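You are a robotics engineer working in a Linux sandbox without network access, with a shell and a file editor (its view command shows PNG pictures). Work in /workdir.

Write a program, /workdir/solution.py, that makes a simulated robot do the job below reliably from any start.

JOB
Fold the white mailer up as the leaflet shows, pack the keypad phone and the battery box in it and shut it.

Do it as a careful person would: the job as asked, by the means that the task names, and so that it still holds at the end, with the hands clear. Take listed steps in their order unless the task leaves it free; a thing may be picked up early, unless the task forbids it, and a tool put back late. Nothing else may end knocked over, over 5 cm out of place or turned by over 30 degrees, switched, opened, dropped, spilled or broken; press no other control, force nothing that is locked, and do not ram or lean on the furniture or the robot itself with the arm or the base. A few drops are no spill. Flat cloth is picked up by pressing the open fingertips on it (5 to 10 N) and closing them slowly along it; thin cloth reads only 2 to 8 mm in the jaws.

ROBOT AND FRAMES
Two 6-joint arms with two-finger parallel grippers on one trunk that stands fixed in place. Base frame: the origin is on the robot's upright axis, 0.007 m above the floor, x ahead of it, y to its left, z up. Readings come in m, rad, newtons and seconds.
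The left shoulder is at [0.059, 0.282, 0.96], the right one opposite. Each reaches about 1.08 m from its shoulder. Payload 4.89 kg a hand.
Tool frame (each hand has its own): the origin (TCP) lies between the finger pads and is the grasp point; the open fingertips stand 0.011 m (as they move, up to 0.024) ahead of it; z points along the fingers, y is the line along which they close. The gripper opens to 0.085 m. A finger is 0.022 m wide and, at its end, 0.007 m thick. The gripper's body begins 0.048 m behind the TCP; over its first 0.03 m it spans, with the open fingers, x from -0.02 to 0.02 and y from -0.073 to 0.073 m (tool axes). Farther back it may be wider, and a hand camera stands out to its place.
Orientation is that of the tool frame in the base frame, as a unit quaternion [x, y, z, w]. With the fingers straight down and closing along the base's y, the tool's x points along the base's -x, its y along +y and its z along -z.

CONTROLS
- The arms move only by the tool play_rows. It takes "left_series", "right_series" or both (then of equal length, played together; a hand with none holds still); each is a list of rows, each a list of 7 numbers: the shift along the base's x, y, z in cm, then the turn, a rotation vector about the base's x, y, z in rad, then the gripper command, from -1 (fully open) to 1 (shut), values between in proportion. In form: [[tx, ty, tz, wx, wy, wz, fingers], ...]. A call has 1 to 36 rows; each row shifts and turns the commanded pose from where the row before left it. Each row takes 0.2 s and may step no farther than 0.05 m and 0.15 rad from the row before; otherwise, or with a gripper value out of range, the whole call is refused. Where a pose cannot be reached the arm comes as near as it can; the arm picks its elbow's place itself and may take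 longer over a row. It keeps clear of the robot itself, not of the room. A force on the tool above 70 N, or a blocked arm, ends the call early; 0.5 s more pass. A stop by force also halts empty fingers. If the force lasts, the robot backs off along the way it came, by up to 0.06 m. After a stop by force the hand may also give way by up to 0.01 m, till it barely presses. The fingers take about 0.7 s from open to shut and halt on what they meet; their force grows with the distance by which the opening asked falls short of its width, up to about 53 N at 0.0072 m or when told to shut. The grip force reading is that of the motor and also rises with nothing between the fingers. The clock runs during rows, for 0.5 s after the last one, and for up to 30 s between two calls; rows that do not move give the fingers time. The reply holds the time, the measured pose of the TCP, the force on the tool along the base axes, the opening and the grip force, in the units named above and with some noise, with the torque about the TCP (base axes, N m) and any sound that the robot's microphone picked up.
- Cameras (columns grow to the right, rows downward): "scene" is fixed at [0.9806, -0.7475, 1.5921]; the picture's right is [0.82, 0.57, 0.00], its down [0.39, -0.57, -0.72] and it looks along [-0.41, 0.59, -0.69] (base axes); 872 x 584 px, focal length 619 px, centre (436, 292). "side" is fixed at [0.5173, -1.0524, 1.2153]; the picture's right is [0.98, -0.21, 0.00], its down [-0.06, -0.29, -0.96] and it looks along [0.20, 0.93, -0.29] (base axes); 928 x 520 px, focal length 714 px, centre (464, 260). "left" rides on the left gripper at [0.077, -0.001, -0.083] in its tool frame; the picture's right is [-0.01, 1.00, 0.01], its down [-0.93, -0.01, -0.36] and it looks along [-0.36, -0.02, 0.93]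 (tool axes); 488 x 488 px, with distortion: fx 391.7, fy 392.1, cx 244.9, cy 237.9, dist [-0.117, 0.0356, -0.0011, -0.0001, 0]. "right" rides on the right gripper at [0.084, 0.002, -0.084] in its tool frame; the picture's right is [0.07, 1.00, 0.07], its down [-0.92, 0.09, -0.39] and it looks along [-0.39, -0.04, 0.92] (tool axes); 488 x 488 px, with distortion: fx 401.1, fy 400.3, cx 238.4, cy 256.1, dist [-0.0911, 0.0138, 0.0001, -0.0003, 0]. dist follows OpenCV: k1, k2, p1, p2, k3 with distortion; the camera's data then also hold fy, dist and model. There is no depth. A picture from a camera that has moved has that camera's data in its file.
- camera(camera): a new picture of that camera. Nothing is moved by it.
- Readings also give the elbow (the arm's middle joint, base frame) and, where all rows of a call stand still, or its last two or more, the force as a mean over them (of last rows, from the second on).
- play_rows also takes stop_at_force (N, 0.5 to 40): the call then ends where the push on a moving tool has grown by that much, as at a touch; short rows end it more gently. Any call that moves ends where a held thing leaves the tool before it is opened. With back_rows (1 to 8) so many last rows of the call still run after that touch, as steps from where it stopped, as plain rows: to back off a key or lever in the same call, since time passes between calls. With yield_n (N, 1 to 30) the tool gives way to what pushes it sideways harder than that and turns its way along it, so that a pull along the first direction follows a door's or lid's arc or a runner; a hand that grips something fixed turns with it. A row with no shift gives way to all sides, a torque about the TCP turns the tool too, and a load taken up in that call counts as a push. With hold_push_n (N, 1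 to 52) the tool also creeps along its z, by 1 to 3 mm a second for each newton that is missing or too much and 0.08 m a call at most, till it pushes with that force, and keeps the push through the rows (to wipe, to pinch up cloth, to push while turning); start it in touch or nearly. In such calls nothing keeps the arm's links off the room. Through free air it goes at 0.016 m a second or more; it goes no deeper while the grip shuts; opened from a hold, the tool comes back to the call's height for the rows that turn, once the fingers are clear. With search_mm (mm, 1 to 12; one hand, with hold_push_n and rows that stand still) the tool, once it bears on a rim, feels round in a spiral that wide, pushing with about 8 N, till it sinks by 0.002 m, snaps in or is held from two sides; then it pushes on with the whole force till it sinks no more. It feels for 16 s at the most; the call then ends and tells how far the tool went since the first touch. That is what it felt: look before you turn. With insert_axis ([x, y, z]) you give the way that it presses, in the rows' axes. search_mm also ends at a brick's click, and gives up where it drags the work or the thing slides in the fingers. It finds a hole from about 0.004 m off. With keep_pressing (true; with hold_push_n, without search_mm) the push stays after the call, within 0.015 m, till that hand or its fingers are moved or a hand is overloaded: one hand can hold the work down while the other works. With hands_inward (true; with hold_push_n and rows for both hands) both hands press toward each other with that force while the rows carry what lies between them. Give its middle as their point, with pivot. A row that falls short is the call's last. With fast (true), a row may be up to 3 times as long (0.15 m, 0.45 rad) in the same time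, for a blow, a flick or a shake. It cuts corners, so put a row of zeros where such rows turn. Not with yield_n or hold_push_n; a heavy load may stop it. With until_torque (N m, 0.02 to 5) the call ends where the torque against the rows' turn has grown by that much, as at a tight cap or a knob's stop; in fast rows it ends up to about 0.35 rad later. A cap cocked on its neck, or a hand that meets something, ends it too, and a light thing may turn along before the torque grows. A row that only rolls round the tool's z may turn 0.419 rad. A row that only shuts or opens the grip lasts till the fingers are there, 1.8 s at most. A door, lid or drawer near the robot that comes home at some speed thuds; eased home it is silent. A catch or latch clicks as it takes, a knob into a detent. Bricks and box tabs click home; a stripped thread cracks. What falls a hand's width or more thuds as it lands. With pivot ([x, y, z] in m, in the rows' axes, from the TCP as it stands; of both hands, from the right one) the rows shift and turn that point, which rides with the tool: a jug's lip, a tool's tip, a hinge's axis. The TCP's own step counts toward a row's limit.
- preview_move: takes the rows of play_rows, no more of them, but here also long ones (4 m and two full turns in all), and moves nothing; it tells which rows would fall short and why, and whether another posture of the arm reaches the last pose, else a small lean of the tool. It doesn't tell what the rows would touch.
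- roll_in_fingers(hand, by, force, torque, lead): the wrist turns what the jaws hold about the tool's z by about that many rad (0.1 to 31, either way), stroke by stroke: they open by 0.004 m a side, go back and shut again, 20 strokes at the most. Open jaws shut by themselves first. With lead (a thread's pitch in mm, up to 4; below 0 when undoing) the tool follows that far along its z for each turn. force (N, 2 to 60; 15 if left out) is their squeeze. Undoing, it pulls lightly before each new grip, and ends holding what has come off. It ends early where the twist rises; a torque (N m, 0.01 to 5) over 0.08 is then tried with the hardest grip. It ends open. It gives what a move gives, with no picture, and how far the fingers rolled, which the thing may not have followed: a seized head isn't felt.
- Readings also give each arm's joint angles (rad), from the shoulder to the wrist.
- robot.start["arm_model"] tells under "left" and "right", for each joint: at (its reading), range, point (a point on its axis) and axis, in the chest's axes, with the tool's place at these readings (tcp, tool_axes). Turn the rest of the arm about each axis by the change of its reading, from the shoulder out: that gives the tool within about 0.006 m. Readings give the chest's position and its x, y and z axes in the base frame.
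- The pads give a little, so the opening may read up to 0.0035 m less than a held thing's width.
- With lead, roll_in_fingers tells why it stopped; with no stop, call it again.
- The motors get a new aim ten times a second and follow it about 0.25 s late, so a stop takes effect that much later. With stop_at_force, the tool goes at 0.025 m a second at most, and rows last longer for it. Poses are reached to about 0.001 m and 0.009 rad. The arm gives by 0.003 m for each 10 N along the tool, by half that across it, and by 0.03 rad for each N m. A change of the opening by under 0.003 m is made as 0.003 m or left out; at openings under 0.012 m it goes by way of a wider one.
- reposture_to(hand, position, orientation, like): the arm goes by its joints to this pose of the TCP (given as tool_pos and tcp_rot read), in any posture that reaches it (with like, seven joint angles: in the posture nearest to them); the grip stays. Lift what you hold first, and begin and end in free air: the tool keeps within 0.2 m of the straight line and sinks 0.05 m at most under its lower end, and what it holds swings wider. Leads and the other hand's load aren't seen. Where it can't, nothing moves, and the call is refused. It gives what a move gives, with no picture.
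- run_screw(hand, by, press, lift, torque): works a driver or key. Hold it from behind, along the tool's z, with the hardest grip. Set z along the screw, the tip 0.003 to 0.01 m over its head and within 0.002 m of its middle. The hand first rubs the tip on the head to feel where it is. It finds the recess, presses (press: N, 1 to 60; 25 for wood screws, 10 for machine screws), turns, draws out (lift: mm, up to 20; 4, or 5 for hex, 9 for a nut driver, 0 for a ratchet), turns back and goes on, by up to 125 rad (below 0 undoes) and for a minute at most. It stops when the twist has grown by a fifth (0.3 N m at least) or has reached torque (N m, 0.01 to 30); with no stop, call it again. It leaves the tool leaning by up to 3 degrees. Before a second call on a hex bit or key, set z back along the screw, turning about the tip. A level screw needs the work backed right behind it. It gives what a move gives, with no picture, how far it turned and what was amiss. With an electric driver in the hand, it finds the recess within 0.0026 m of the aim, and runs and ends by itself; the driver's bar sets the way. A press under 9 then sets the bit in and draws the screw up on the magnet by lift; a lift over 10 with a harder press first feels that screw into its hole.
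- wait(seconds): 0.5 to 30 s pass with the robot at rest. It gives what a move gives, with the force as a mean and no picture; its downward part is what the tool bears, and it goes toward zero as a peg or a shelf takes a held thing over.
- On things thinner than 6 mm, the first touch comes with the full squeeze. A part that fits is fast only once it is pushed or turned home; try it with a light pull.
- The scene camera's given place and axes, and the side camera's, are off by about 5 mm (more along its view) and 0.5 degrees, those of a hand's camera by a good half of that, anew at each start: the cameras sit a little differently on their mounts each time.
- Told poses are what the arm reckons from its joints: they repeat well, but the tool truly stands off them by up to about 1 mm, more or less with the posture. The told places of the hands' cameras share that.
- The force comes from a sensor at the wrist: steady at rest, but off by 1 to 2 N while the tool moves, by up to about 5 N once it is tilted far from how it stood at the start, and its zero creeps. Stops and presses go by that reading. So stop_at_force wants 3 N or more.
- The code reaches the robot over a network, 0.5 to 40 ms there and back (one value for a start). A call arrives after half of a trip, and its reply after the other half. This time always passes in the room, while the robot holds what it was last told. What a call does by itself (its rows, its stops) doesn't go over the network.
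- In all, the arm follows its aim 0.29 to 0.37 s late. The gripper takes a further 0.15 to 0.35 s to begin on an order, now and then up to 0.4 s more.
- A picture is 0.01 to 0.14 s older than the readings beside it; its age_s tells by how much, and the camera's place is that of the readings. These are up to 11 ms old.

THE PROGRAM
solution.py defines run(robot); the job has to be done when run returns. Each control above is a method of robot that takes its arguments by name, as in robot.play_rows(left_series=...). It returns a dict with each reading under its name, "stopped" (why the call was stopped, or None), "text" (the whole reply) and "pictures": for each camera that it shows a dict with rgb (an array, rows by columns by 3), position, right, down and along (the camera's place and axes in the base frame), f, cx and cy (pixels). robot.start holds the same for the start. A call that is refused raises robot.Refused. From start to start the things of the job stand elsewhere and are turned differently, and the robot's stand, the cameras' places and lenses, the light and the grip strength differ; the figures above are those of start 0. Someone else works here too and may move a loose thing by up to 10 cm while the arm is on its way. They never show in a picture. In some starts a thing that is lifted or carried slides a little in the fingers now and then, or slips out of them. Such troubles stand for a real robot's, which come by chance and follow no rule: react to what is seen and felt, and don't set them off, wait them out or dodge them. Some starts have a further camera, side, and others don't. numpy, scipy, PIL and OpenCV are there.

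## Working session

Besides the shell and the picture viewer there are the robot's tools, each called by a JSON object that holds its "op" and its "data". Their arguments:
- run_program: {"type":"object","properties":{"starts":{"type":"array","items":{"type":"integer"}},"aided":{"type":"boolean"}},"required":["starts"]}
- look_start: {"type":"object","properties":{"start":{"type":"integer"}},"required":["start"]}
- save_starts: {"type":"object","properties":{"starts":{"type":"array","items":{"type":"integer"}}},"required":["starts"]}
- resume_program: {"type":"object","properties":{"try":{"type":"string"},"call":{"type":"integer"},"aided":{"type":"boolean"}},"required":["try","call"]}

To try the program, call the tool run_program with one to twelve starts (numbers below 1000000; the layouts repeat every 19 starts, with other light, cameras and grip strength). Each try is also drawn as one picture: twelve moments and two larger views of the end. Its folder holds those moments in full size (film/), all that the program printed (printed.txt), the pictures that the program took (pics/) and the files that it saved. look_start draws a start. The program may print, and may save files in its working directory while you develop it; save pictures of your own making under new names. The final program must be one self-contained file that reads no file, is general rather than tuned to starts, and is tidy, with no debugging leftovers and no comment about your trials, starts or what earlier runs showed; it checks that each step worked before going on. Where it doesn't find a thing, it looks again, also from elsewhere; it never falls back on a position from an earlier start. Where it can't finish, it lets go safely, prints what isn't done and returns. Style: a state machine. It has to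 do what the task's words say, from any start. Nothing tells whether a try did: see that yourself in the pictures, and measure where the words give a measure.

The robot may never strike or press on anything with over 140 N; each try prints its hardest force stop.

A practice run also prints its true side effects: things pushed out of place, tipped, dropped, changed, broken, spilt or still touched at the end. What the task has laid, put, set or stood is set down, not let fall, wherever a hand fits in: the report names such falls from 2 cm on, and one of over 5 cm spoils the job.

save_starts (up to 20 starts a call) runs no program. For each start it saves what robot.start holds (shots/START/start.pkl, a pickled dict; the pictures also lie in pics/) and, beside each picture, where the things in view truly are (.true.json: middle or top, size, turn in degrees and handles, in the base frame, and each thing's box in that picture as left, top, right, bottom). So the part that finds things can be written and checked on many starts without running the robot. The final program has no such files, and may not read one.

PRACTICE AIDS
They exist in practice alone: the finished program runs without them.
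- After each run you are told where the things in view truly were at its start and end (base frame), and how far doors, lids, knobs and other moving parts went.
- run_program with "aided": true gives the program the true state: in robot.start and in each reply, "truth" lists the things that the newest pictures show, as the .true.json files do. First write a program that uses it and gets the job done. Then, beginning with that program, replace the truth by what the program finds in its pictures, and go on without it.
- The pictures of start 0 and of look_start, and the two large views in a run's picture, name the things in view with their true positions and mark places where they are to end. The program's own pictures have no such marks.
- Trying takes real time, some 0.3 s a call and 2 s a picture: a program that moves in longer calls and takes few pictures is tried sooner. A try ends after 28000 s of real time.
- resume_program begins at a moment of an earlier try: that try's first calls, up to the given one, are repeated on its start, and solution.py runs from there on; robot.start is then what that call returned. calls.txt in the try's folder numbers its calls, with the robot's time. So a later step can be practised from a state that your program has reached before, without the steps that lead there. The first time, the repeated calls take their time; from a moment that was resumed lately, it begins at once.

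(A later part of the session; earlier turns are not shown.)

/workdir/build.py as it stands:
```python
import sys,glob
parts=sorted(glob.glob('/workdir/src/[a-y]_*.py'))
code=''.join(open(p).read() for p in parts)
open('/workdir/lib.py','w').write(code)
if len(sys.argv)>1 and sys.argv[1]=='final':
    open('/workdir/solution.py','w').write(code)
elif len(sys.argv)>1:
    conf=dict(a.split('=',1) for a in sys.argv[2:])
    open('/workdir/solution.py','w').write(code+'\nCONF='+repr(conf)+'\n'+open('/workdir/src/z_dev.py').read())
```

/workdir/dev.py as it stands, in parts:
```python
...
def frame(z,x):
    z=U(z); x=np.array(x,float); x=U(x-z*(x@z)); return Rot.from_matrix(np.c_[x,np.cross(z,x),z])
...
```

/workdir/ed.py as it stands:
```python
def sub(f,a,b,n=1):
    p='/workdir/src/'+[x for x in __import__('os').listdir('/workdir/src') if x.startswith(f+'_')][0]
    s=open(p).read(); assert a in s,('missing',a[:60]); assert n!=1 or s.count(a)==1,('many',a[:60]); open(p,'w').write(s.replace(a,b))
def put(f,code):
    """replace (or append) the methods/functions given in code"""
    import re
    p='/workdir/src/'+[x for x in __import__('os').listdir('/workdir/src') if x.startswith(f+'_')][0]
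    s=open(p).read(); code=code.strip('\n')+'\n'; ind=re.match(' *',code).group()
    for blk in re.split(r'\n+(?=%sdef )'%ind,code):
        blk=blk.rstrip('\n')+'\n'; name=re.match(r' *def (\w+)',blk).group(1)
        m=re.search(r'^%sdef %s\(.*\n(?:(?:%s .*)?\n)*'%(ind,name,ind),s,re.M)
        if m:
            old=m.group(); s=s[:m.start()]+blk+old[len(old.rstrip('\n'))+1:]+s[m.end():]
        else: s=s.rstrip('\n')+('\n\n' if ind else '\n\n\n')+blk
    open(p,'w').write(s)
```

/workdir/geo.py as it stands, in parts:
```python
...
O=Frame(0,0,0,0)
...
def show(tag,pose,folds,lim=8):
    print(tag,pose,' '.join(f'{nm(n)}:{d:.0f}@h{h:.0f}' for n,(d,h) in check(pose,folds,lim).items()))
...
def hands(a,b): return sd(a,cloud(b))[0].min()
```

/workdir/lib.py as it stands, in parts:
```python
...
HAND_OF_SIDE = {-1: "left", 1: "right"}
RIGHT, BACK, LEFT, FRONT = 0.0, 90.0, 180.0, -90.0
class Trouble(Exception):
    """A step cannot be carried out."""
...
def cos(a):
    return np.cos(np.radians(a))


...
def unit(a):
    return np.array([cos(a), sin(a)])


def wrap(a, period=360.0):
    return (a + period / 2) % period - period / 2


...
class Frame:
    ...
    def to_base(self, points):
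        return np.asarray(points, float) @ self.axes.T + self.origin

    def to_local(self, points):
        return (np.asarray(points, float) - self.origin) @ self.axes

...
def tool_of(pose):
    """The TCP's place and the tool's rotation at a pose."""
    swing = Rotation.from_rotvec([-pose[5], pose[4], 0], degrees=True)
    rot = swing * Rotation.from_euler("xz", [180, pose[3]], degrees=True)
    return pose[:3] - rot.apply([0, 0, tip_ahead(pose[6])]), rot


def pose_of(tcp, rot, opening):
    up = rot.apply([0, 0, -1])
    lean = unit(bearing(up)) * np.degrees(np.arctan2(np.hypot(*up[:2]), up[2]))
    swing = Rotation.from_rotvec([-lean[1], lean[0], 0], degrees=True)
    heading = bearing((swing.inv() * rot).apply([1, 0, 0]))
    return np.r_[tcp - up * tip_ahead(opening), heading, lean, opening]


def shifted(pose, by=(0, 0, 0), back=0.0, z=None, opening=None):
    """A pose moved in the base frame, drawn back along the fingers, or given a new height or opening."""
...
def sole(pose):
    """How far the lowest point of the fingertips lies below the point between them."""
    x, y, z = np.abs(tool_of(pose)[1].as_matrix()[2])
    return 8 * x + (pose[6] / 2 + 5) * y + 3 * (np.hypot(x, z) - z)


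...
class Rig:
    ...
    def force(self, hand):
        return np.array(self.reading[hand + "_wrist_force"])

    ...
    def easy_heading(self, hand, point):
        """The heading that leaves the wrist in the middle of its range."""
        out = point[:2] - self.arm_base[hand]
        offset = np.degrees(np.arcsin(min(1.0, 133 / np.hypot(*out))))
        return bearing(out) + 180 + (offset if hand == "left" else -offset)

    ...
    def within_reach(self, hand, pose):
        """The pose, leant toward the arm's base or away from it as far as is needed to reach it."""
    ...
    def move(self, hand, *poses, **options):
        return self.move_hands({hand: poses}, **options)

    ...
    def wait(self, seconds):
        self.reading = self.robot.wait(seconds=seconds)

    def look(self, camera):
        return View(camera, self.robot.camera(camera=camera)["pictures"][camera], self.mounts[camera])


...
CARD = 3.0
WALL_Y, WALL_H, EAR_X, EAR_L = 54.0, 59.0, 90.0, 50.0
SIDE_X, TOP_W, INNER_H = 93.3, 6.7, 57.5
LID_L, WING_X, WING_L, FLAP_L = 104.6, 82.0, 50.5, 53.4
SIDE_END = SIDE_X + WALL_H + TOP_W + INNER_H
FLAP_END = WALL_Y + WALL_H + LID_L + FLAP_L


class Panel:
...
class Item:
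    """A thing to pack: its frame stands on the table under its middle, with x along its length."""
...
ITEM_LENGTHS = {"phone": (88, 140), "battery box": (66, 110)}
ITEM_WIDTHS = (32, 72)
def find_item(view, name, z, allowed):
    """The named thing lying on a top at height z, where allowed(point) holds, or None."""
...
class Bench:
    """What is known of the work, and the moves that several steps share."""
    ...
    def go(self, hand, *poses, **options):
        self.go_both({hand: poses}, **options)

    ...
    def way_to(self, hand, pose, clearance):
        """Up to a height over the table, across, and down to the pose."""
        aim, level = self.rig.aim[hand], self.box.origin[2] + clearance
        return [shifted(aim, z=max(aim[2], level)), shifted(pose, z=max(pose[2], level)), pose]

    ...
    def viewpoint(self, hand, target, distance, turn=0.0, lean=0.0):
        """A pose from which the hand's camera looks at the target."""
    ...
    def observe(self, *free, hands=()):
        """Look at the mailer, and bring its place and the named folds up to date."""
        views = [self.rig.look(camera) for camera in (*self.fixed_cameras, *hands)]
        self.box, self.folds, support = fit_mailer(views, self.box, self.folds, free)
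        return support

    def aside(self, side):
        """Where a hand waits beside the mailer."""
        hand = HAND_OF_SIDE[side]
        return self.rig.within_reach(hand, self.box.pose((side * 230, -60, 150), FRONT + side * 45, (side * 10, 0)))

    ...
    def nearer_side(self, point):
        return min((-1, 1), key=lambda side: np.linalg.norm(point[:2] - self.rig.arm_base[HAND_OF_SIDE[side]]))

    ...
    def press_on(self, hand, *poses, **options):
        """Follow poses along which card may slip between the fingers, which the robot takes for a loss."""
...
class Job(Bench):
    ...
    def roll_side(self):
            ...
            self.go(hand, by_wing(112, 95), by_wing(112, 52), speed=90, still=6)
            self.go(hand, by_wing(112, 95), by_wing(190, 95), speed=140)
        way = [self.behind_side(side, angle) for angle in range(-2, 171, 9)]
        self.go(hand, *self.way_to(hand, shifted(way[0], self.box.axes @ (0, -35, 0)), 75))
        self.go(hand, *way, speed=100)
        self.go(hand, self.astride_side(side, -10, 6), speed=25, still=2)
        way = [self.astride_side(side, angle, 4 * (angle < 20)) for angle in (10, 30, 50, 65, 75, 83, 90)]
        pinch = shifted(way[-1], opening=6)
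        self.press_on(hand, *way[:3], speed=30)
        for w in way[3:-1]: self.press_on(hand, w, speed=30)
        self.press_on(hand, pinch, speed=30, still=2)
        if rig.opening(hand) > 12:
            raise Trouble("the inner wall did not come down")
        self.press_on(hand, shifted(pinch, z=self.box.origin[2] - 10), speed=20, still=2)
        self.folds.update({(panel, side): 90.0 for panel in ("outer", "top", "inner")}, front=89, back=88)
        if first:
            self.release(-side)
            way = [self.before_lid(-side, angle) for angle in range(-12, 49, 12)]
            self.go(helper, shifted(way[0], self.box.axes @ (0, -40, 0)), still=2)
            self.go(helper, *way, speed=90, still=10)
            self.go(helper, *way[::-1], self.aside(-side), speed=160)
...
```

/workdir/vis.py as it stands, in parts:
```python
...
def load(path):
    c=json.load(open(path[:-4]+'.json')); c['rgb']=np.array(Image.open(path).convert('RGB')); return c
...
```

View /workdir/runs/036_start15/film.png

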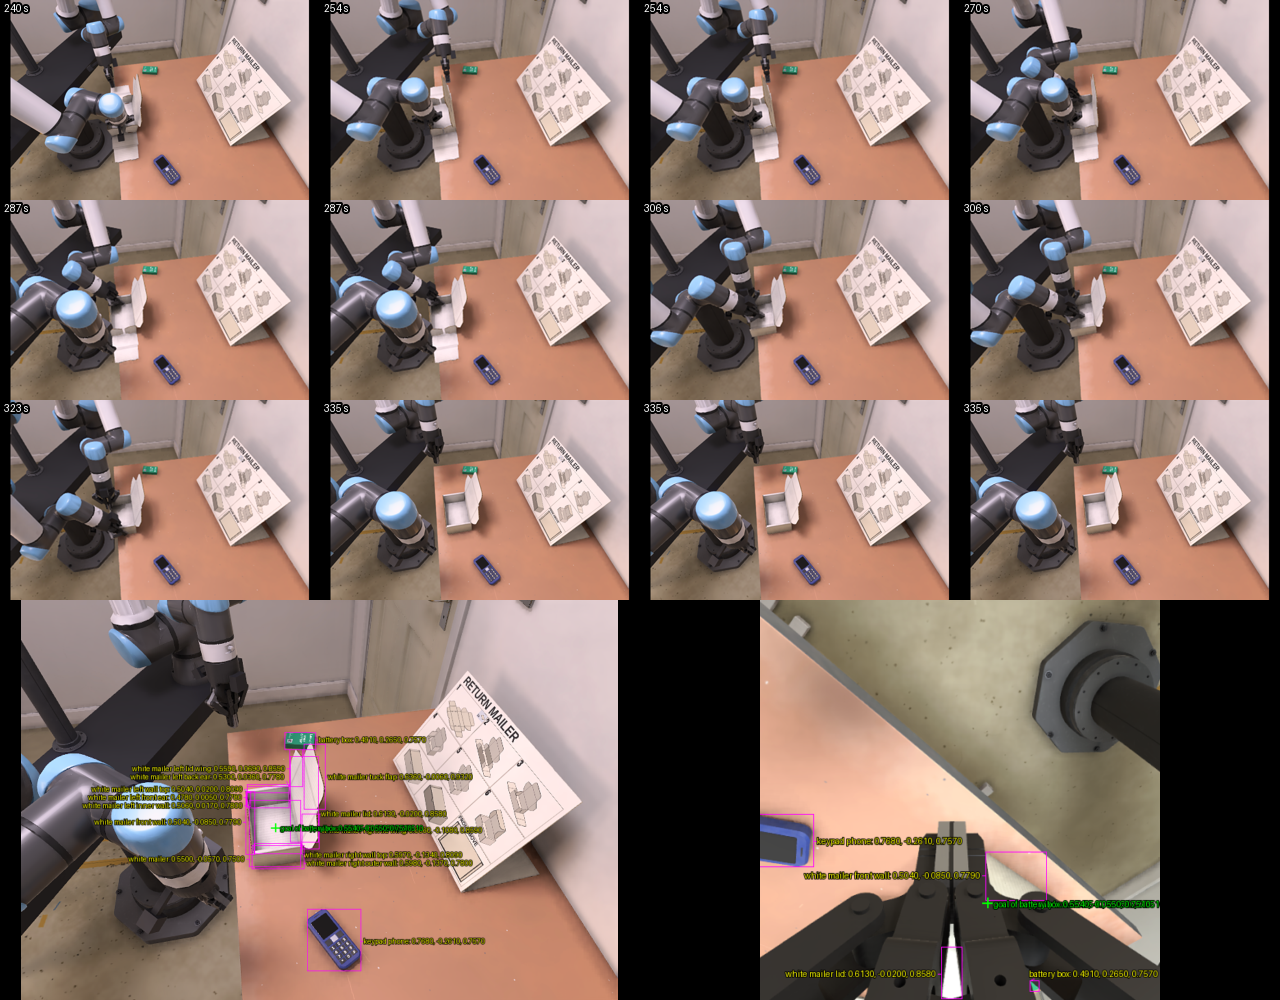

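```bash
cd /workdir && python3 - <<'E'
import json
T=json.load(open('shots/15/pics/000_scene.true.json')) if __import__('os').path.exists('shots/15/pics/000_scene.true.json') else None
import glob
if T is None: print(glob.glob('shots/15/*/*')); 
else:
    for t in (T if isinstance(T,list) else T.get('things',T)):
        if 'inside' in t['name'] or 'mailer' not in t['name'] or t['name']=='white mailer': print(t)
E
cat > /tmp/e.py <<'E'
from ed import *
sub('g','''        self.press_on(hand, *way[:3], speed=30)
        for w in way[3:-1]: self.press_on(hand, w, speed=30)
        self.press_on(hand, pinch, speed=30, still=2)
''','''        self.press_on(hand, *way[:3], speed=30)
        for pose in way[3:-1]:
            self.press_on(hand, pose, speed=30)
        self.press_on(hand, pinch, speed=30, still=2)
''')
put('f','''
    def sight_item(self, name, hand, z=0.0):
        """Look for a thing with a hand's camera, and note where it is."""
        item = find_item(self.rig.look(hand), name, self.box.origin[2] + z, lambda p: True)
        self.items[name] = item or self.items[name]
        return item

    def over_item(self, hand, item, height, opening):
        poses = [item.frame.pose((0, 0, height), heading, opening=opening) for heading in (RIGHT, LEFT)]
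        return min(poses, key=lambda pose: abs(wrap(pose[3] - self.rig.easy_heading(hand, pose))))

    def grip_gently(self, hand, width):
        """Shut the fingers step by step until they meet something."""
        for opening in np.arange(width + 6, ITEM_WIDTHS[0], -3.2):
            self.go(hand, shifted(self.rig.aim[hand], opening=opening), still=1)
            print(opening, self.rig.opening(hand), self.rig.reading[hand + "_grasp_force"])
            if self.rig.opening(hand) > opening + 1.2:
                return
        raise Trouble("there was nothing between the fingers")

    def pick(self, name):
        """Take a thing from the table by its long sides; returns the hand that holds it."""
        hand = HAND_OF_SIDE[self.nearer_side(self.items[name].frame.origin)]
        view = shifted(self.viewpoint(hand, self.items[name].frame.origin, 330), opening=85)
        self.go(hand, *self.way_to(hand, view, 200), still=1)
        item = self.sight_item(name, hand)
        print(item.frame.origin, item.frame.yaw, item.length, item.width)
        self.go(hand, self.over_item(hand, item, 90, 85), still=1)
        item = self.sight_item(name, hand) or item
        print(item.frame.origin, item.frame.yaw, item.length, item.width)
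        self.go(hand, self.over_item(hand, item, 30, 80), self.over_item(hand, item, 4, 80), speed=150)
        self.grip_gently(hand, item.width)
        self.go(hand, shifted(self.rig.aim[hand], (0, 0, 15)), speed=60)
        return hand
''')
put('g','''
    def pack(self):
        rig = self.rig
        for name in ITEM_LENGTHS:
            hand = self.pick(name)
            side = 1 if hand == "right" else -1
            grip = rig.aim[hand][6]

            def at(x, z, opening=grip):
                return self.box.pose((side * x, 0, z), FRONT + side * 90, opening=opening)

            self.go(hand, at(200, 20), at(190, 85), at(0, 85), at(0, 45), speed=150)
            rig.move(hand, at(0, 19), speed=20, stop_at_force=4)
            self.press_on(hand, shifted(rig.aim[hand], (0, 0, 1), opening=rig.opening(hand) + 7), still=2)
            self.go(hand, shifted(rig.aim[hand], (0, 0, 70)), at(20, 150, 85), still=1)
            item = self.sight_item(name, hand, CARD + Item.HEIGHT * (name != "phone"))
            print(item and (self.box.to_local(item.frame.origin), item.frame.yaw - self.box.yaw, item.length, item.width))
            self.go(hand, self.aside(side))
        print(self.observe("lid"), self.folds["lid"])
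        return "fold_wing"
''')
E
PYTHONPATH=. python3 /tmp/e.py && python3 build.py dev load=036_start15:155 until=fold_wing
```

```text
{'name': 'white mailer', 'centre': [0.719, 0.017, 0.75], 'size': [0.186, 0.108, 0.003], 'yaw': 120.0, 'tilt': 0, 'foot_top_z': [0.748, 0.751], 'box': [438, 286, 527, 384]}
{'name': 'keypad phone', 'centre': [0.768, -0.261, 0.757], 'size': [0.051, 0.122, 0.017], 'yaw': 57.0, 'tilt': 0, 'foot_top_z': [0.748, 0.766], 'box': [418, 451, 496, 541]}
{'name': 'white mailer inside', 'top': [0.715, 0.015, 0.751], 'size': [0.142, 0.081], 'yaw': 120.0}
{'name': 'battery box', 'centre': [0.491, 0.265, 0.757], 'size': [0.052, 0.085, 0.018], 'yaw': -75.0, 'tilt': 0, 'foot_top_z': [0.748, 0.766], 'box': [385, 193, 430, 219]}
```

{"op": "resume_program", "data": {"try": "036_start15", "call": 155, "aided": true}}

```text
start 15: the program ran to its end; ended at 391 s after 35 calls; force stops 0; side effects: none; picture: runs/037_start15/film.png
truly, at the start (base frame, m): white mailer middle [0.719, 0.017, 0.75], turned 120.0 degrees; keypad phone middle [0.768, -0.261, 0.757], turned 57.0 degrees; white mailer inside top [0.715, 0.015, 0.751], turned 120.0 degrees; battery box middle [0.491, 0.265, 0.757], turned -75.0 degrees; white mailer right inner wall middle [0.625, 0.18, 0.75], turned to 0.0 degrees (shut 90.0, open 0.0); white mailer right wall top middle [0.641, 0.152, 0.75], turned to 0.0 degrees (shut 90.0, open 0.0); white mailer right outer wall middle [0.658, 0.124, 0.75], turned to -0.0 degrees (shut 90.0, open 0.0); white mailer right front ear middle [0.734, 0.157, 0.75], turned to -0.0 degrees (shut 90.0, open 0.0); white mailer right back ear middle [0.591, 0.075, 0.75], turned to 0.0 degrees (shut 90.0, open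 0.0); white mailer tuck flap middle [0.507, -0.104, 0.75], turned to -0.0 degrees (shut 90.0, open 0.0); white mailer left lid wing middle [0.626, -0.155, 0.75], turned to 0.0 degrees (shut 90.0, open 0.0); white mailer lid middle [0.575, -0.065, 0.75], turned to -0.0 degrees (shut 90.0, open 0.0); white mailer right lid wing middle [0.523, 0.025, 0.75], turned to 0.0 degrees (shut 90.0, open 0.0); white mailer left back ear middle [0.704, -0.122, 0.75], turned to 0.0 degrees (shut 90.0, open 0.0); white mailer back wall middle [0.646, -0.024, 0.75], turned to -0.0 degrees (shut 90.0, open 0.0); white mailer front wall middle [0.791, 0.058, 0.75], turned to 0.0 degrees (shut 90.0, open 0.0)
truly, at the end (base frame, m): white mailer middle [0.554, -0.055, 0.75], turned -59.0 degrees; keypad phone middle [0.553, -0.056, 0.76], turned -150.0 degrees; white mailer inside top [0.557, -0.053, 0.751], turned -59.0 degrees; battery box middle [0.549, -0.057, 0.778], turned -148.0 degrees; white mailer left wall top middle [0.507, 0.023, 0.809], turned to 92.0 degrees (shut 90.0, open 0.0); white mailer right wall top middle [0.6, -0.132, 0.809], turned to 93.1 degrees (shut 90.0, open 0.0); white mailer right lid wing middle [0.67, -0.106, 0.859], turned to 0.2 degrees (shut 90.0, open 0.0); white mailer left lid wing middle [0.564, 0.072, 0.859], turned to 1.4 degrees (shut 90.0, open 0.0); white mailer right front ear middle [0.573, -0.148, 0.778], turned to 89.5 degrees (shut 90.0, open 0.0); white mailer left outer wall middle [0.506, 0.026, 0.78], turned to 89.5 degrees (shut 90.0, open 0.0); white mailer right outer wall middle [0.601, -0.135, 0.78], turned to 89.5 degrees (shut 90.0, open 0.0); white mailer left inner wall middle [0.509, 0.019, 0.78], turned to 87.3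 degrees (shut 90.0, open 0.0); white mailer right inner wall middle [0.598, -0.129, 0.78], turned to 86.2 degrees (shut 90.0, open 0.0); white mailer right back ear middle [0.626, -0.117, 0.778], turned to 89.5 degrees (shut 90.0, open 0.0); white mailer front wall middle [0.507, -0.082, 0.779], turned to 90.0 degrees (shut 90.0, open 0.0); white mailer lid middle [0.617, -0.017, 0.858], turned to -19.8 degrees (shut 90.0, open 0.0)
truly, parts that move: white mailer right inner wall turns from 90 (shut) to 0 (open) degrees: 0 at the start, 0 to 109.2 on the way, 86.2 at the end; white mailer right wall top turns from 90 (shut) to 0 (open) degrees: 0 at the start, -0.4 to 98.2 on the way, 93.1 at the end; white mailer right outer wall turns from 90 (shut) to 0 (open) degrees: -0 at the start, -0 to 90.5 on the way, 89.5 at the end; white mailer right front ear turns from 90 (shut) to 0 (open) degrees: -0 at the start, -0 to 94.3 on the way, 89.5 at the end; white mailer right back ear turns from 90 (shut) to 0 (open) degrees: 0 at the start, 0 to 92.4 on the way, 89.5 at the end; white mailer tuck flap turns from 90 (shut) to 0 (open) degrees: -0 at the start, -0 to 0.5 on the way, 0.5 at the end; white mailer left lid wing turns from 90 (shut) to 0 (open) degrees: 0 at the start, 0 to 1.4 on the way, 1.4 at the end; white mailer lid turns from 90 (shut) to 0 (open) degrees: -0 at the start, -20.1 to -0 on the way, -19.8 at the end
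```

```bash
cd /workdir && ./lg
```

```text
/workdir/runs/037_start15 s190_fold_wing
begin 16:12:29
== pack
#156 t338 pick R(279,64,204) e(0,0,0) F(0,0,1) w85 box(-1,0,2 -0/0) F=90 L=-20 lfe=90 lbe=90 rbe=90 lo=90 ro=90 lt=92 rt=93 li=87 ri=86 lw=1
[ 768.7 -261.6  748.2] 146.61148834228516 121.06095791515962 50.83610670402621
#158 t340 pick R(287,82,90) e(0,0,0) F(0,1,0) w85 rfe=90
[ 769.1 -262.9  748.2] 146.3099365234375 120.94131141087733 53.82558852519471
#160 t343 pick R(288,82,4) e(0,0,0) F(-1,1,0) w80
#161 t344 grip_gently R(288,82,4) e(0,0,0) F(0,0,0) w60
59.82558852519471 60.1 0.0
#162 t346 grip_gently R(288,81,5) e(0,0,1) F(0,0,0) w57
56.62558852519471 57.2 0.1
#163 t347 grip_gently R(288,81,4) e(0,0,0) F(0,-1,0) w54
53.425588525194705 53.900000000000006 0.0
#164 t349 grip_gently R(288,81,5) e(-1,0,1) F(0,-1,0) w52
50.2255885251947 51.7 5.0
#165 t350 pick R(288,81,19) e(-1,0,0) F(-1,0,-1) w52
#166 t357 pack R(-1,0,46) e(-1,0,1) F(0,0,-1) w52 B=89
#167 t359 pack R(-1,0,20) e(-1,0,1) F(-1,0,0) w52 box(-1,0,3 -0/1)
#168 t361 press_on R(-1,0,22) e(-1,0,2) F(-1,0,1) w59 box(0,4,2 -0/0)
#169 t363 pack R(19,0,152) e(-1,0,2) F(0,0,0) w85
(array([-1.9,  2.9,  3. ]), 179.13406830161148, np.float64(120.7147760671468), np.float64(53.68939330955615))
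#171 t365 pack R(229,-60,151) e(-1,0,1) F(-2,0,0)
#172 t367 pick L(-321,99,204) e(-1,0,0) F(1,-1,-1) w85
[492.9 264.7 748.2] 14.931418418884277 86.6512993984354 54.87982597832848
#174 t369 pick L(-306,116,90) e(0,0,0) F(0,0,0) w85
[493.5 265.5 748.2] 14.931418418884277 87.64055150732732 56.314259287372906
#176 t370 pick L(-306,117,4) e(0,-1,0) F(1,0,0) w80
#177 t371 grip_gently L(-306,117,4) e(0,0,0) F(1,0,0) w62
62.314259287372906 62.5 0.1
#178 t372 grip_gently L(-306,117,4) e(0,0,0) F(1,0,0) w59
59.1142592873729 59.2 0.0
#179 t374 grip_gently L(-306,117,4) e(0,0,0) F(1,0,0) w56
55.9142592873729 56.300000000000004 0.0
#180 t376 grip_gently L(-306,117,4) e(0,0,0) F(1,0,0) w53
52.7142592873729 53.199999999999996 0.1
#181 t377 grip_gently L(-306,117,4) e(0,0,0) F(1,0,1) w52
49.514259287372894 51.9 9.8
#182 t378 pick L(-306,117,19) e(0,-1,0) F(1,-1,-1) w52
#183 t383 pack L(0,0,45) e(0,0,0) F(1,0,0) w52
#184 t385 pack L(1,0,24) e(1,0,0) F(1,0,1) w52 touch
#185 t387 press_on L(1,0,26) e(1,0,1) F(0,0,1) w59
#186 t388 pack L(-20,0,150) e(0,0,0) F(0,0,0) w85
(array([ 0.5, -0.3, 20. ]), 180.46481399863296, np.float64(86.7243261674634), np.float64(55.53531482411081))
#188 t391 pack L(-230,-60,149) e(0,0,-1) F(0,0,0)
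0.6382978723404256 -20.57066476394923
real 59 16:13:28
```

```bash
cd /workdir
cat > /tmp/e.py <<'E'
from ed import *
sub('b','''FLAP_END = WALL_Y + WALL_H + LID_L + FLAP_L
''','''FLAP_END = WALL_Y + WALL_H + LID_L + FLAP_L
RIM_Z = WALL_H + CARD / 2
''')
put('f','''
    def swung(self, pose, lid, flap=0.0):
        """A pose given for the upright lid and flap, as it goes along when they fold by these angles."""
        tcp, rot = tool_of(pose)
        for angle, height in ((flap, RIM_Z + LID_L), (lid, RIM_Z)):
            hinge = self.box.to_base((0, WALL_Y, height))
            turn = Rotation.from_rotvec(angle * self.box.axes[:, 0], degrees=True)
            tcp, rot = hinge + turn.apply(tcp - hinge), turn * rot
        return pose_of(tcp, rot, pose[6])

    def astride_flap(self, side, depth, opening, lid, flap=0.0):
        """Fingers over the flap's end by a depth."""
        pose = self.box.pose((side * 38, WALL_Y, RIM_Z + LID_L + FLAP_L - depth), FRONT + side * 90, (side * 8, 0), opening)
        return self.swung(pose, lid, flap)

    def behind_wing(self, side, angle, lid):
        """Shut fingertips against a wing of the lid that is folded to an angle."""
        lean = np.interp(angle, [20, 110, 160], [35, 28, 15]), np.interp(angle, [0, 90, 160], [0, -10, -16])
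        normal = unit(angle - 90)
        x, y = (WING_X, -WALL_Y) + 37 * unit(angle) + (4.5 + np.abs(normal) @ (5, 8)) * normal
        return self.swung(self.box.pose((side * x, -y, RIM_Z + 58), FRONT, (side * lean[0], lean[1])), lid)

    def astride_lid(self, side, lid, flap, lean, slack=0.0, gap=0.0):
        """The front fingertip on the flap and the back one on the lid, or off them by a gap and a slack."""
        crease = (WALL_Y, RIM_Z) + LID_L * unit(90 + lid)
        front = crease + 34 * unit(90 + lid + flap) + CARD / 2 * unit(lid + flap)
        opening = min(85, (CARD / 2 + slack - (front - crease) @ unit(lid)) / cos(lean - lid) + gap)
        y, z = front + (opening / 2 - gap) * unit(lean)
        return self.box.pose((0, y, z), FRONT + side * 90, (side * 3, -lean), opening)
''')
E
PYTHONPATH=. python3 /tmp/e.py && python3 build.py && cat > t2.py <<'E'
from geo import *
b=Bench.__new__(Bench); b.box=O
base={'front':90,'back':90,**{(w+' ear',s):90 for w in('front','back') for s in(-1,1)},**{(p,s):90 for p in('outer','top','inner') for s in(-1,1)}}
L=-20
hold=b.astride_flap(-1,63,0,L); show('hold',hold,{**base,'lid':L}); show('open',b.astride_flap(-1,63,20,L),{**base,'lid':L})
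for a in (-15,0,15,30,60,90,120,150,165):
    p=b.behind_wing(1,a,L); show(f'{a} hands {hands(p,hold):.0f}',p,{**base,'lid':L,('wing',1):max(a,0),('wing',-1):92})
print('both grip',hands(hold,b.astride_flap(1,63,30,L)))
base.update({('wing',1):92,('wing',-1):92})
hold=O.pose((99,-20,60.5),FRONT+90,(20,0))
for L,T in((-20,0),(-50,95),(0,55),(20,55),(35,55),(50,55),(60,112),(90,90)):
    show(f'hold {L} {T}',hold,{**base,'lid':L,'flap':T},6)
for L,T in((-20,0),(-35,45),(-50,95)):
    p=b.astride_flap(-1,44,0,L,T); show(f'rot hands {hands(p,hold):.0f}',p,{**base,'lid':L,'flap':T})
for L,T,lean,sl,g in((22,55,-5,40,0),(30,75,0,15,0),(40,95,5,3,0),(48,113,12,0,0),(58,113,18,0,0),(66,108,20,0,0),(70,104,16,0,15),(80,98,8,0,22),(90,90,0,0,22)):
    p=b.astride_lid(-1,L,T,lean,sl,g); show(f'{L} {T} hands {hands(p,hold):.0f}',p,{**base,'lid':L,'flap':T})
E
python3 t2.py
```

```text
hold [ -38.    86.5  149.8 -178.6   -8.2   19.9    0. ] lid:-2@h0 flap:-2@h9
open [ -38.    86.5  149.8 -178.6   -8.2   19.9   20. ] flap:4@h65
-15 hands 120 [114.2  95.1 107.3 -96.4  35.6  17.4   0. ] 
0 hands 125 [119.   85.6 110.7 -96.4  35.6  17.4   0. ] wing+:-0@h11
15 hands 127 [121.2  77.1 113.8 -96.3  35.5  15.8   0. ] wing+:-0@h6
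30 hands 125 [121.   67.8 117.2 -96.2  34.6  14.2   0. ] wing+:-0@h6
60 hands 112 [111.6  49.8 123.8 -95.7  32.   11.2   0. ] wing+:-1@h7
90 hands 91 [ 91.5  39.1 127.7 -95.3  29.5   8.2   0. ] wing+:0@h5
120 hands 72 [ 74.6  37.7 128.2 -94.5  25.2   6.1   0. ] wing+:0@h5
150 hands 53 [ 56.9  45.1 125.5 -93.1  17.4   4.2   0. ] wing+:1@h5
165 hands 44 [ 49.8  52.6 122.7 -92.6  14.8   3.5   0. ] wing+:1@h0
both grip -4.2889109123782845
hold -20 0 [ 99.  -20.   60.5   0.   20.    0.    0. ] outer+:1@h-2 top+:0@h-2 inner+:4@h-5
hold -50 95 [ 99.  -20.   60.5   0.   20.    0.    0. ] outer+:1@h-2 top+:0@h-2 inner+:4@h-5
hold 0 55 [ 99.  -20.   60.5   0.   20.    0.    0. ] outer+:1@h-2 top+:0@h-2 inner+:4@h-5
hold 20 55 [ 99.  -20.   60.5   0.   20.    0.    0. ] outer+:1@h-2 top+:0@h-2 inner+:4@h-5
hold 35 55 [ 99.  -20.   60.5   0.   20.    0.    0. ] outer+:1@h-2 top+:0@h-2 inner+:4@h-5
hold 50 55 [ 99.  -20.   60.5   0.   20.    0.    0. ] outer+:1@h-2 top+:0@h-2 inner+:4@h-5
hold 60 112 [ 99.  -20.   60.5   0.   20.    0.    0. ] outer+:1@h-2 top+:0@h-2 inner+:4@h-5
hold 90 90 [ 99.  -20.   60.5   0.   20.    0.    0. ] outer+:1@h-2 top+:0@h-2 inner+:4@h-5
rot hands 139 [ -38.    93.   167.6 -178.6   -8.2   19.9    0. ] lid:6@h-8 flap:-2@h0
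rot hands 125 [-38.  112.4 155.4 179.3  -8.   -9.9   0. ] lid:6@h-8 flap:-2@h0
rot hands 88 [-38.  127.5 134.4 176.7  -8.9 -44.7   0. ] lid:6@h-7 flap:-2@h0
22 55 hands 65 [   0.    20.3  163.2 -180.    -3.     5.    76.9] flap:-1@h-0
30 75 hands 55 [   0.    -3.3  143.7 -180.    -3.     0.    56.5] flap:-0@h-1
40 95 hands 45 [   0.   -14.9  119.7 -180.    -3.    -5.    47. ] lid:3@h-3 flap:-0@h-1
48 113 hands 39 [   0.   -16.   103.1 -180.    -3.   -12.    41.3] lid:-0@h0 flap:-0@h-1
58 113 hands 35 [   0.   -20.8   89.3 -180.    -3.   -18.    43.6] lid:-0@h-0 flap:-0@h-1
66 108 hands 32 [   0.   -23.4   77.8 -180.    -3.   -20.    49.4] front:6@h-5 lid:-0@h-1 flap:-0@h-0
70 104 hands 32 [   0.   -28.    68.7 -180.    -3.   -16.    74.3] lid:-0@h-1
80 98 hands 33 [   0.   -31.4   47.6 -180.    -3.    -8.    85. ] lid:-7@h13
90 90 hands 36 [   0.   -31.6   26.5 -180.    -3.     0.    85. ] lid:-7@h34
```

```bash
cd /workdir && cat > /tmp/e.py <<'E'
from ed import *
put('f','''
    def hold(self, side, x, y, lean=22, turn=0, clearance=90):
        """Press the flat card onto the table with one hand's shut fingertips."""
        pose = self.box.pose((side * x, y, CARD), FRONT + side * turn, (side * lean, 0))
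        pose = self.rig.within_reach(HAND_OF_SIDE[side], pose)
        self.bear_down(HAND_OF_SIDE[side], shifted(pose, (0, 0, sole(pose))), 30, clearance)

    def hold_rim(self, side):
        """Press the box onto the table by the top of a side wall."""
        pose = self.box.pose((side * (SIDE_X + 5), -15, RIM_Z), FRONT + side * 90, (side * 17, 0))
        self.bear_down(HAND_OF_SIDE[side], pose, 32, 110, self.box.axes @ (side * 12, 0, 0))

    def bear_down(self, hand, touch, force, clearance, swerve=np.zeros(3)):
        """Go past the pose of first touch until the arm's give makes the force; then ease the sideways load."""
        self.go(hand, *self.way_to(hand, shifted(touch, swerve + (0, 0, 35)), clearance), still=2)
        unloaded = self.rig.force(hand)
        self.go(hand, shifted(touch, (0, 0, 12)), shifted(touch, (0, 0, -force / 2.1)), speed=40, still=2)
        self.go(hand, shifted(self.rig.aim[hand], (0.28, 0.28, 0) * (self.rig.force(hand) - unloaded)))

    def grip_flap(self, side, depth):
        hand, lid = HAND_OF_SIDE[side], self.folds["lid"]
        self.go(hand, *self.way_to(hand, self.astride_flap(side, -20, 36, lid), 235), still=1)
        self.go(hand, *(self.astride_flap(side, depth, opening, lid) for opening in (20, 0)), speed=100, still=3)

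    def on_lid(self, side, lid, distance, opening, lean):
        """The back fingertip on the outside of the lid, at a distance from its hinge."""
        touch = (WALL_Y, RIM_Z) + distance * unit(90 + lid) + CARD / 2 * unit(lid)
        y, z = touch + (5 if opening == 0 else -opening / 2) * unit(lean)
        return self.box.pose((0, y, z), FRONT + side * 90, (side * 3, -lean), opening)
''')
put('g','''
    def fold_wing(self):
        side = self.side
        hand, helper, lid = HAND_OF_SIDE[side], HAND_OF_SIDE[-side], self.folds["lid"]
        self.grip_flap(-side, 63)
        way = [self.behind_wing(side, angle, lid) for angle in range(-15, 166, 15)]
        self.go(hand, shifted(way[0], self.box.axes @ (side * 70, 12, 0)), shifted(way[0], self.box.axes @ (0, 12, 0)), still=1)
        self.go(hand, *way[:5], speed=70)
        self.go(hand, *way[5:9], speed=70)
        self.go(hand, *way[9:], speed=70)
        self.rig.wait(4)
        self.go(hand, *way[-2:4:-1], speed=100)
        self.go(hand, shifted(way[5], self.box.axes @ (side * 60, 0, 0)), self.aside(side))
        self.press_on(helper, self.astride_flap(-side, 63, 26, lid), still=2)
        self.press_on(helper, self.astride_flap(-side, -25, 26, lid), speed=150)
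        self.go(helper, *self.way_to(helper, self.aside(-side), 240))
        self.folds["wing", side] = 92
        print(self.observe("lid", ("wing", side)), self.folds["lid"], self.folds["wing", side])
        self.side = -side
        return "fold_wing" if self.folds["wing", -side] < 45 else "fold_flap"

    def fold_flap(self):
        side = self.side = self.lid_side
        hand = HAND_OF_SIDE[side]
        self.hold_rim(-side)
        self.grip_flap(side, 44)
        for lid, flap in np.linspace((self.folds["lid"], 0), (-48, 96), 4)[1:]:
            self.press_on(hand, self.astride_flap(side, 44, 0, lid, flap), speed=40)
        self.rig.wait(5)
        self.press_on(hand, self.astride_flap(side, 44, 0, -30, 70), self.astride_flap(side, 44, 0, -15, 54), speed=60)
        self.press_on(hand, self.astride_flap(side, 44, 26, -15, 54), still=2)
        self.press_on(hand, self.astride_flap(side, -25, 26, -15, 54), speed=150)
        self.go(hand, *self.way_to(hand, self.aside(side), 240))
        self.folds.update(lid=-20, flap=54)
        print(self.observe("lid", "flap"), self.folds["lid"], self.folds["flap"])
        return "tilt_lid"
''')
E
PYTHONPATH=. python3 /tmp/e.py && python3 build.py dev load=037_start15:190 until=tilt_lid
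```

```text
(no output)
```

{"op": "resume_program", "data": {"try": "037_start15", "call": 190, "aided": true}}

```text
start 15: the program ran to its end; ended at 478 s after 43 calls; force stops 0; side effects: mailer right side is still touched; mailer right roll is still touched; picture: runs/038_start15/film.png
truly, at the start (base frame, m): white mailer middle [0.719, 0.017, 0.75], turned 120.0 degrees; keypad phone middle [0.768, -0.261, 0.757], turned 57.0 degrees; white mailer inside top [0.715, 0.015, 0.751], turned 120.0 degrees; battery box middle [0.491, 0.265, 0.757], turned -75.0 degrees; white mailer right inner wall middle [0.625, 0.18, 0.75], turned to 0.0 degrees (shut 90.0, open 0.0); white mailer right wall top middle [0.641, 0.152, 0.75], turned to 0.0 degrees (shut 90.0, open 0.0); white mailer right outer wall middle [0.658, 0.124, 0.75], turned to -0.0 degrees (shut 90.0, open 0.0); white mailer right front ear middle [0.734, 0.157, 0.75], turned to -0.0 degrees (shut 90.0, open 0.0); white mailer right back ear middle [0.591, 0.075, 0.75], turned to 0.0 degrees (shut 90.0, open 0.0); white mailer tuck flap middle [0.507, -0.104, 0.75], turned to -0.0 degrees (shut 90.0, open 0.0); white mailer left lid wing middle [0.626, -0.155, 0.75], turned to 0.0 degrees (shut 90.0, open 0.0); white mailer lid middle [0.575, -0.065, 0.75], turned to -0.0 degrees (shut 90.0, open 0.0); white mailer right lid wing middle [0.523, 0.025, 0.75], turned to 0.0 degrees (shut 90.0, open 0.0); white mailer left back ear middle [0.704, -0.122, 0.75], turned to 0.0 degrees (shut 90.0, open 0.0); white mailer back wall middle [0.646, -0.024, 0.75], turned to -0.0 degrees (shut 90.0, open 0.0); white mailer front wall middle [0.791, 0.058, 0.75], turned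 to 0.0 degrees (shut 90.0, open 0.0)
truly, at the end (base frame, m): white mailer middle [0.554, -0.055, 0.75], turned -59.0 degrees; white mailer inside top [0.558, -0.053, 0.752], turned -59.0 degrees; battery box middle [0.55, -0.057, 0.778], turned -148.0 degrees; white mailer right wall top middle [0.601, -0.132, 0.809], turned to 93.1 degrees (shut 90.0, open 0.0); white mailer right outer wall middle [0.603, -0.135, 0.78], turned to 89.5 degrees (shut 90.0, open 0.0); white mailer right inner wall middle [0.599, -0.129, 0.78], turned to 86.2 degrees (shut 90.0, open 0.0); white mailer right lid wing middle [0.638, -0.099, 0.866], turned to 93.9 degrees (shut 90.0, open 0.0); white mailer front wall middle [0.508, -0.083, 0.779], turned to 90.0 degrees (shut 90.0, open 0.0); white mailer back wall middle [0.601, -0.027, 0.78], turned to 90.4 degrees (shut 90.0, open 0.0); white mailer lid middle [0.614, -0.019, 0.859], turned to -17.9 degrees (shut 90.0, open 0.0); white mailer tuck flap middle [0.614, -0.019, 0.93], turned to 53.9 degrees (shut 90.0, open 0.0); white mailer left wall top middle [0.508, 0.023, 0.809], turned to 92.0 degrees (shut 90.0, open 0.0); white mailer left lid wing middle [0.555, 0.04, 0.866], turned to 93.5 degrees (shut 90.0, open 0.0); white mailer left inner wall middle [0.51, 0.019, 0.78], turned to 87.3 degrees (shut 90.0, open 0.0); white mailer left outer wall middle [0.506, 0.025, 0.78], turned to 89.5 degrees (shut 90.0, open 0.0)
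truly, parts that move: white mailer right inner wall turns from 90 (shut) to 0 (open) degrees: 0 at the start, 0 to 86.2 on the way, 86.2 at the end; white mailer right wall top turns from 90 (shut) to 0 (open) degrees: 0 at the start, 0 to 93.1 on the way, 93.1 at the end; white mailer right outer wall turns from 90 (shut) to 0 (open) degrees: -0 at the start, -0 to 89.5 on the way, 89.5 at the end; white mailer right front ear turns from 90 (shut) to 0 (open) degrees: -0 at the start, -0 to -0 on the way, -0 at the end; white mailer right back ear turns from 90 (shut) to 0 (open) degrees: 0 at the start, 0 to 0 on the way, 0 at the end; white mailer tuck flap turns from 90 (shut) to 0 (open) degrees: -0 at the start, -0.5 to 94.4 on the way, 53.9 at the end; white mailer left lid wing turns from 90 (shut) to 0 (open) degrees: 0 at the start, 0 to 161.6 on the way, 93.5 at the end; white mailer lid turns from 90 (shut) to 0 (open) degrees: -0 at the start, -43.7 to -0 on the way, -17.9 at the end
```

```bash
cd /workdir && ./lg
```

```text
/workdir/runs/038_start15 s204_fold_wing s218_fold_flap s233_tilt_lid
begin 16:16:45
== fold_wing
#191 t393 grip_flap L(-38,117,227) e(0,0,0) F(0,-1,0) w36 box(0,0,2 0/0) B=89 L=-20 lbe=90 lo=90 ro=90 lt=92 rt=93 li=87 ri=86 lw=1
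#192 t397 grip_flap L(-38,87,149) e(0,0,0) F(0,0,1) w3 box(-1,-1,2 0/0) F=90 L=-19 lfe=90
#193 t400 fold_wing R(115,108,107) e(0,0,0) F(-1,1,-1) box(0,0,2 0/0)
#194 t402 fold_wing R(118,59,120) e(0,0,0) F(-1,4,-2) box(-2,-2,2 -1/0) L=-20 rw=37
#195 t403 fold_wing R(84,38,128) e(0,0,0) F(1,2,0) box(-2,-1,2 -1/0) rw=98
#196 t404 fold_wing R(50,52,123) e(0,-1,1) F(1,-1,1) box(-2,0,2 0/0) rw=162
#197 t409 wait box(-1,-1,2 0/0)
#198 t411 fold_wing R(112,50,123) e(0,-1,-1) F(-1,2,0) rw=94
#199 t414 fold_wing R(230,-60,150) e(0,0,0) F(-1,0,0) box(0,0,2 0/0)
#200 t415 press_on L(-38,87,150) e(0,0,0) F(1,-1,1) w26 L=-20
#201 t416 press_on L(-39,119,232) e(-1,1,0) F(0,0,0) w26
#202 t419 fold_wing L(-231,-61,150) e(-1,-1,0) F(0,0,0)
0.5299145299145299 -20.124959247864094 91.49775593297333
== fold_wing
#205 t422 grip_flap R(37,115,227) e(-1,0,-1) F(-1,1,0) w36 box(-1,0,2 -0/0)
#206 t425 grip_flap R(38,87,150) e(0,0,0) F(-1,1,-1) w3
#207 t428 fold_wing L(-114,107,107) e(0,-1,0) F(-2,-2,1)
#208 t430 fold_wing L(-118,59,121) e(-1,1,0) F(-3,1,-1) box(0,-1,2 1/0) lw=39
#209 t431 fold_wing L(-84,37,128) e(-1,0,0) F(-4,0,1) box(1,-1,2 1/0) lw=99
#210 t433 fold_wing L(-50,52,123) e(-1,0,0) F(-2,-2,1) box(-1,0,2 -0/0) lw=162
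#211 t437 wait
#212 t439 fold_wing L(-111,50,124) e(0,0,0) F(-2,-2,1) B=90 lw=94
#213 t442 fold_wing L(-231,-60,150) e(-1,0,0) F(0,0,0)
#214 t444 press_on R(38,87,150) e(0,1,0) F(0,1,0) w26
#215 t445 press_on R(37,117,232) e(-1,0,0) F(-1,1,-2) w26
#216 t448 fold_wing R(229,-60,150) e(-1,0,0) F(0,0,1)
0.4817204301075269 -19.544747913245693 94.68733630599813
== fold_flap
#219 t450 bear_down R(110,-15,96) e(-1,0,0) F(-1,1,0) box(-1,-1,2 0/0)
#220 t453 bear_down R(98,-15,59) e(0,0,14) F(-3,-7,36)
#221 t454 bear_down R(98,-15,59) e(1,2,14) F(-3,-2,35)
#222 t457 grip_flap L(-39,113,228) e(-1,-1,0) F(1,0,0) w36 rF(-3,1,34)
#223 t460 grip_flap L(-38,91,169) e(0,-1,1) F(0,0,1) w3 rF(-3,1,34) box(0,0,2 0/0) L=-19
#224 t461 press_on L(-38,103,163) e(0,-1,2) F(-2,-2,4) w3 rF(-3,2,34) B=88 L=-25 T=29
#225 t462 press_on L(-38,115,153) e(0,0,3) F(-3,-1,4) w3 rF(-3,2,34) B=88 L=-34 T=62
#226 t464 press_on L(-38,125,140) e(0,0,3) F(-5,-1,3) w3 rF(-3,2,34) L=-43 T=94
#227 t469 wait rF(-2,1,34)
#228 t471 press_on L(-38,75,169) e(0,0,0) F(-2,0,0) w3 rF(-3,1,34) box(-1,-1,2 0/0) B=90 L=-16 T=55
#229 t473 press_on L(-38,75,169) e(0,0,0) F(-3,-1,-2) w26 rF(-2,1,34) L=-18 T=54
#230 t475 press_on L(-37,32,222) e(1,0,-1) F(-3,-1,-2) w26 rF(-2,1,34)
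#231 t478 fold_flap L(-229,-60,150) e(1,0,0) F(0,0,0) rF(-3,1,34)
0.485838779956427 -16.56747281594627 52.472952927125675
real 166 16:19:31
```

```bash
cd /workdir
cat > /tmp/e.py <<'E'
from ed import *
put('f','''
    def astride_lid(self, side, lid, flap, lean, slack=0.0, widest=70.0):
        """The front fingertip on the outside of the flap, the back one a slack behind the lid."""
        crease = (WALL_Y, RIM_Z) + LID_L * unit(90 + lid)
        front = crease + 34 * unit(90 + lid + flap) + (CARD / 2 + 5 * max(cos(lid + flap - lean), 0)) * unit(lid + flap)
        opening = min(widest, (CARD / 2 + slack - (front - crease) @ unit(lid)) / cos(lean - lid))
        y, z = front + opening / 2 * unit(lean)
        return self.box.pose((0, y, z), FRONT + side * 90, (side * 3, -lean), opening)
''')
sub('g','return "tilt_lid"','return "tuck_flap"')
put('g','''
    def tuck_flap(self):
        side = self.side
        hand = HAND_OF_SIDE[side]
        way = [self.astride_lid(side, lid, flap, -8, widest=0)
               for lid, flap in np.linspace((self.folds["lid"], self.folds["flap"]), (10, 63), 4)]
        self.go(hand, *self.way_to(hand, shifted(way[0], self.box.axes @ (0, 14, 0)), 235))
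        self.go(hand, *way, speed=50)
        self.go(hand, self.astride_lid(side, 10, 63, -8, 30), speed=25, still=1)
        for step in ((20, 68, -5, 20), (30, 78, 0, 10), (38, 92, 5, 3), (44, 104, 9), (50, 114, 13), (58, 114, 18), (67, 108, 20)):
            self.press_on(hand, self.astride_lid(side, *step), speed=25)
        self.press_on(hand, self.on_lid(side, 69, 62, 70, 17), speed=25)
        self.press_on(hand, *(self.on_lid(side, lid, 64, 70, 0.6 * (90 - lid) - 3) for lid in (75, 82, 89)), speed=30)
        self.go(hand, shifted(self.rig.aim[hand], (0, 0, 30)), speed=50)
        self.rig.wait(3)
        self.folds.update(lid=88, flap=90)
        return "press_lid"
''')
E
PYTHONPATH=. python3 /tmp/e.py && python3 build.py dev load=038_start15:233 state=tuck_flap until=press_lid
```

```text
(no output)
```

{"op": "resume_program", "data": {"try": "038_start15", "call": 233, "aided": true}}

```text
start 15: the program ran to its end; ended at 507 s after 15 calls; force stops 0; side effects: mailer right roll is still touched; picture: runs/039_start15/film.png
truly, at the start (base frame, m): white mailer middle [0.719, 0.017, 0.75], turned 120.0 degrees; keypad phone middle [0.768, -0.261, 0.757], turned 57.0 degrees; white mailer inside top [0.715, 0.015, 0.751], turned 120.0 degrees; battery box middle [0.491, 0.265, 0.757], turned -75.0 degrees; white mailer right inner wall middle [0.625, 0.18, 0.75], turned to 0.0 degrees (shut 90.0, open 0.0); white mailer right wall top middle [0.641, 0.152, 0.75], turned to 0.0 degrees (shut 90.0, open 0.0); white mailer right outer wall middle [0.658, 0.124, 0.75], turned to -0.0 degrees (shut 90.0, open 0.0); white mailer right front ear middle [0.734, 0.157, 0.75], turned to -0.0 degrees (shut 90.0, open 0.0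); white mailer right back ear middle [0.591, 0.075, 0.75], turned to 0.0 degrees (shut 90.0, open 0.0); white mailer tuck flap middle [0.507, -0.104, 0.75], turned to -0.0 degrees (shut 90.0, open 0.0); white mailer left lid wing middle [0.626, -0.155, 0.75], turned to 0.0 degrees (shut 90.0, open 0.0); white mailer lid middle [0.575, -0.065, 0.75], turned to -0.0 degrees (shut 90.0, open 0.0); white mailer right lid wing middle [0.523, 0.025, 0.75], turned to 0.0 degrees (shut 90.0, open 0.0); white mailer left back ear middle [0.704, -0.122, 0.75], turned to 0.0 degrees (shut 90.0, open 0.0); white mailer back wall middle [0.646, -0.024, 0.75], turned to -0.0 degrees (shut 90.0, open 0.0); white mailer front wall middle [0.791, 0.058, 0.75], turned to 0.0 degrees (shut 90.0, open 0.0)
truly, at the end (base frame, m): white mailer middle [0.552, -0.055, 0.75], turned -58.0 degrees; keypad phone middle [0.553, -0.056, 0.76], turned -149.0 degrees; battery box middle [0.549, -0.057, 0.778], turned -148.0 degrees; white mailer right wall top middle [0.6, -0.131, 0.809], turned to 93.0 degrees (shut 90.0, open 0.0); white mailer right lid wing middle [0.595, -0.123, 0.788], turned to 93.9 degrees (shut 90.0, open 0.0); white mailer right outer wall middle [0.602, -0.134, 0.78], turned to 89.5 degrees (shut 90.0, open 0.0); white mailer right inner wall middle [0.598, -0.128, 0.78], turned to 86.3 degrees (shut 90.0, open 0.0); white mailer lid middle [0.553, -0.054, 0.809], turned to 88.4 degrees (shut 90.0, open 0.0); white mailer tuck flap middle [0.509, -0.082, 0.784], turned to 91.1 degrees (shut 90.0, open 0.0); white mailer front wall middle [0.506, -0.083, 0.779], turned to 89.2 degrees (shut 90.0, open 0.0); white mailer left wall top middle [0.505, 0.022, 0.809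], turned to 92.0 degrees (shut 90.0, open 0.0); white mailer left lid wing middle [0.509, 0.014, 0.788], turned to 93.4 degrees (shut 90.0, open 0.0); white mailer back wall middle [0.598, -0.026, 0.78], turned to 91.2 degrees (shut 90.0, open 0.0); white mailer left inner wall middle [0.507, 0.019, 0.78], turned to 87.4 degrees (shut 90.0, open 0.0); white mailer left outer wall middle [0.503, 0.025, 0.78], turned to 89.5 degrees (shut 90.0, open 0.0)
truly, parts that move: white mailer right inner wall turns from 90 (shut) to 0 (open) degrees: 0 at the start, 0 to 86.3 on the way, 86.3 at the end; white mailer right wall top turns from 90 (shut) to 0 (open) degrees: 0 at the start, 0 to 93.1 on the way, 93 at the end; white mailer right outer wall turns from 90 (shut) to 0 (open) degrees: -0 at the start, -0 to 89.8 on the way, 89.5 at the end; white mailer right front ear turns from 90 (shut) to 0 (open) degrees: -0 at the start, -0 to -0 on the way, -0 at the end; white mailer right back ear turns from 90 (shut) to 0 (open) degrees: 0 at the start, 0 to 0 on the way, 0 at the end; white mailer tuck flap turns from 90 (shut) to 0 (open) degrees: -0 at the start, -0.5 to 112.7 on the way, 91.1 at the end; white mailer left lid wing turns from 90 (shut) to 0 (open) degrees: 0 at the start, 0 to 161.6 on the way, 93.4 at the end; white mailer lid turns from 90 (shut) to 0 (open) degrees: -0 at the start, -43.7 to 88.4 on the way, 88.4 at the end
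```

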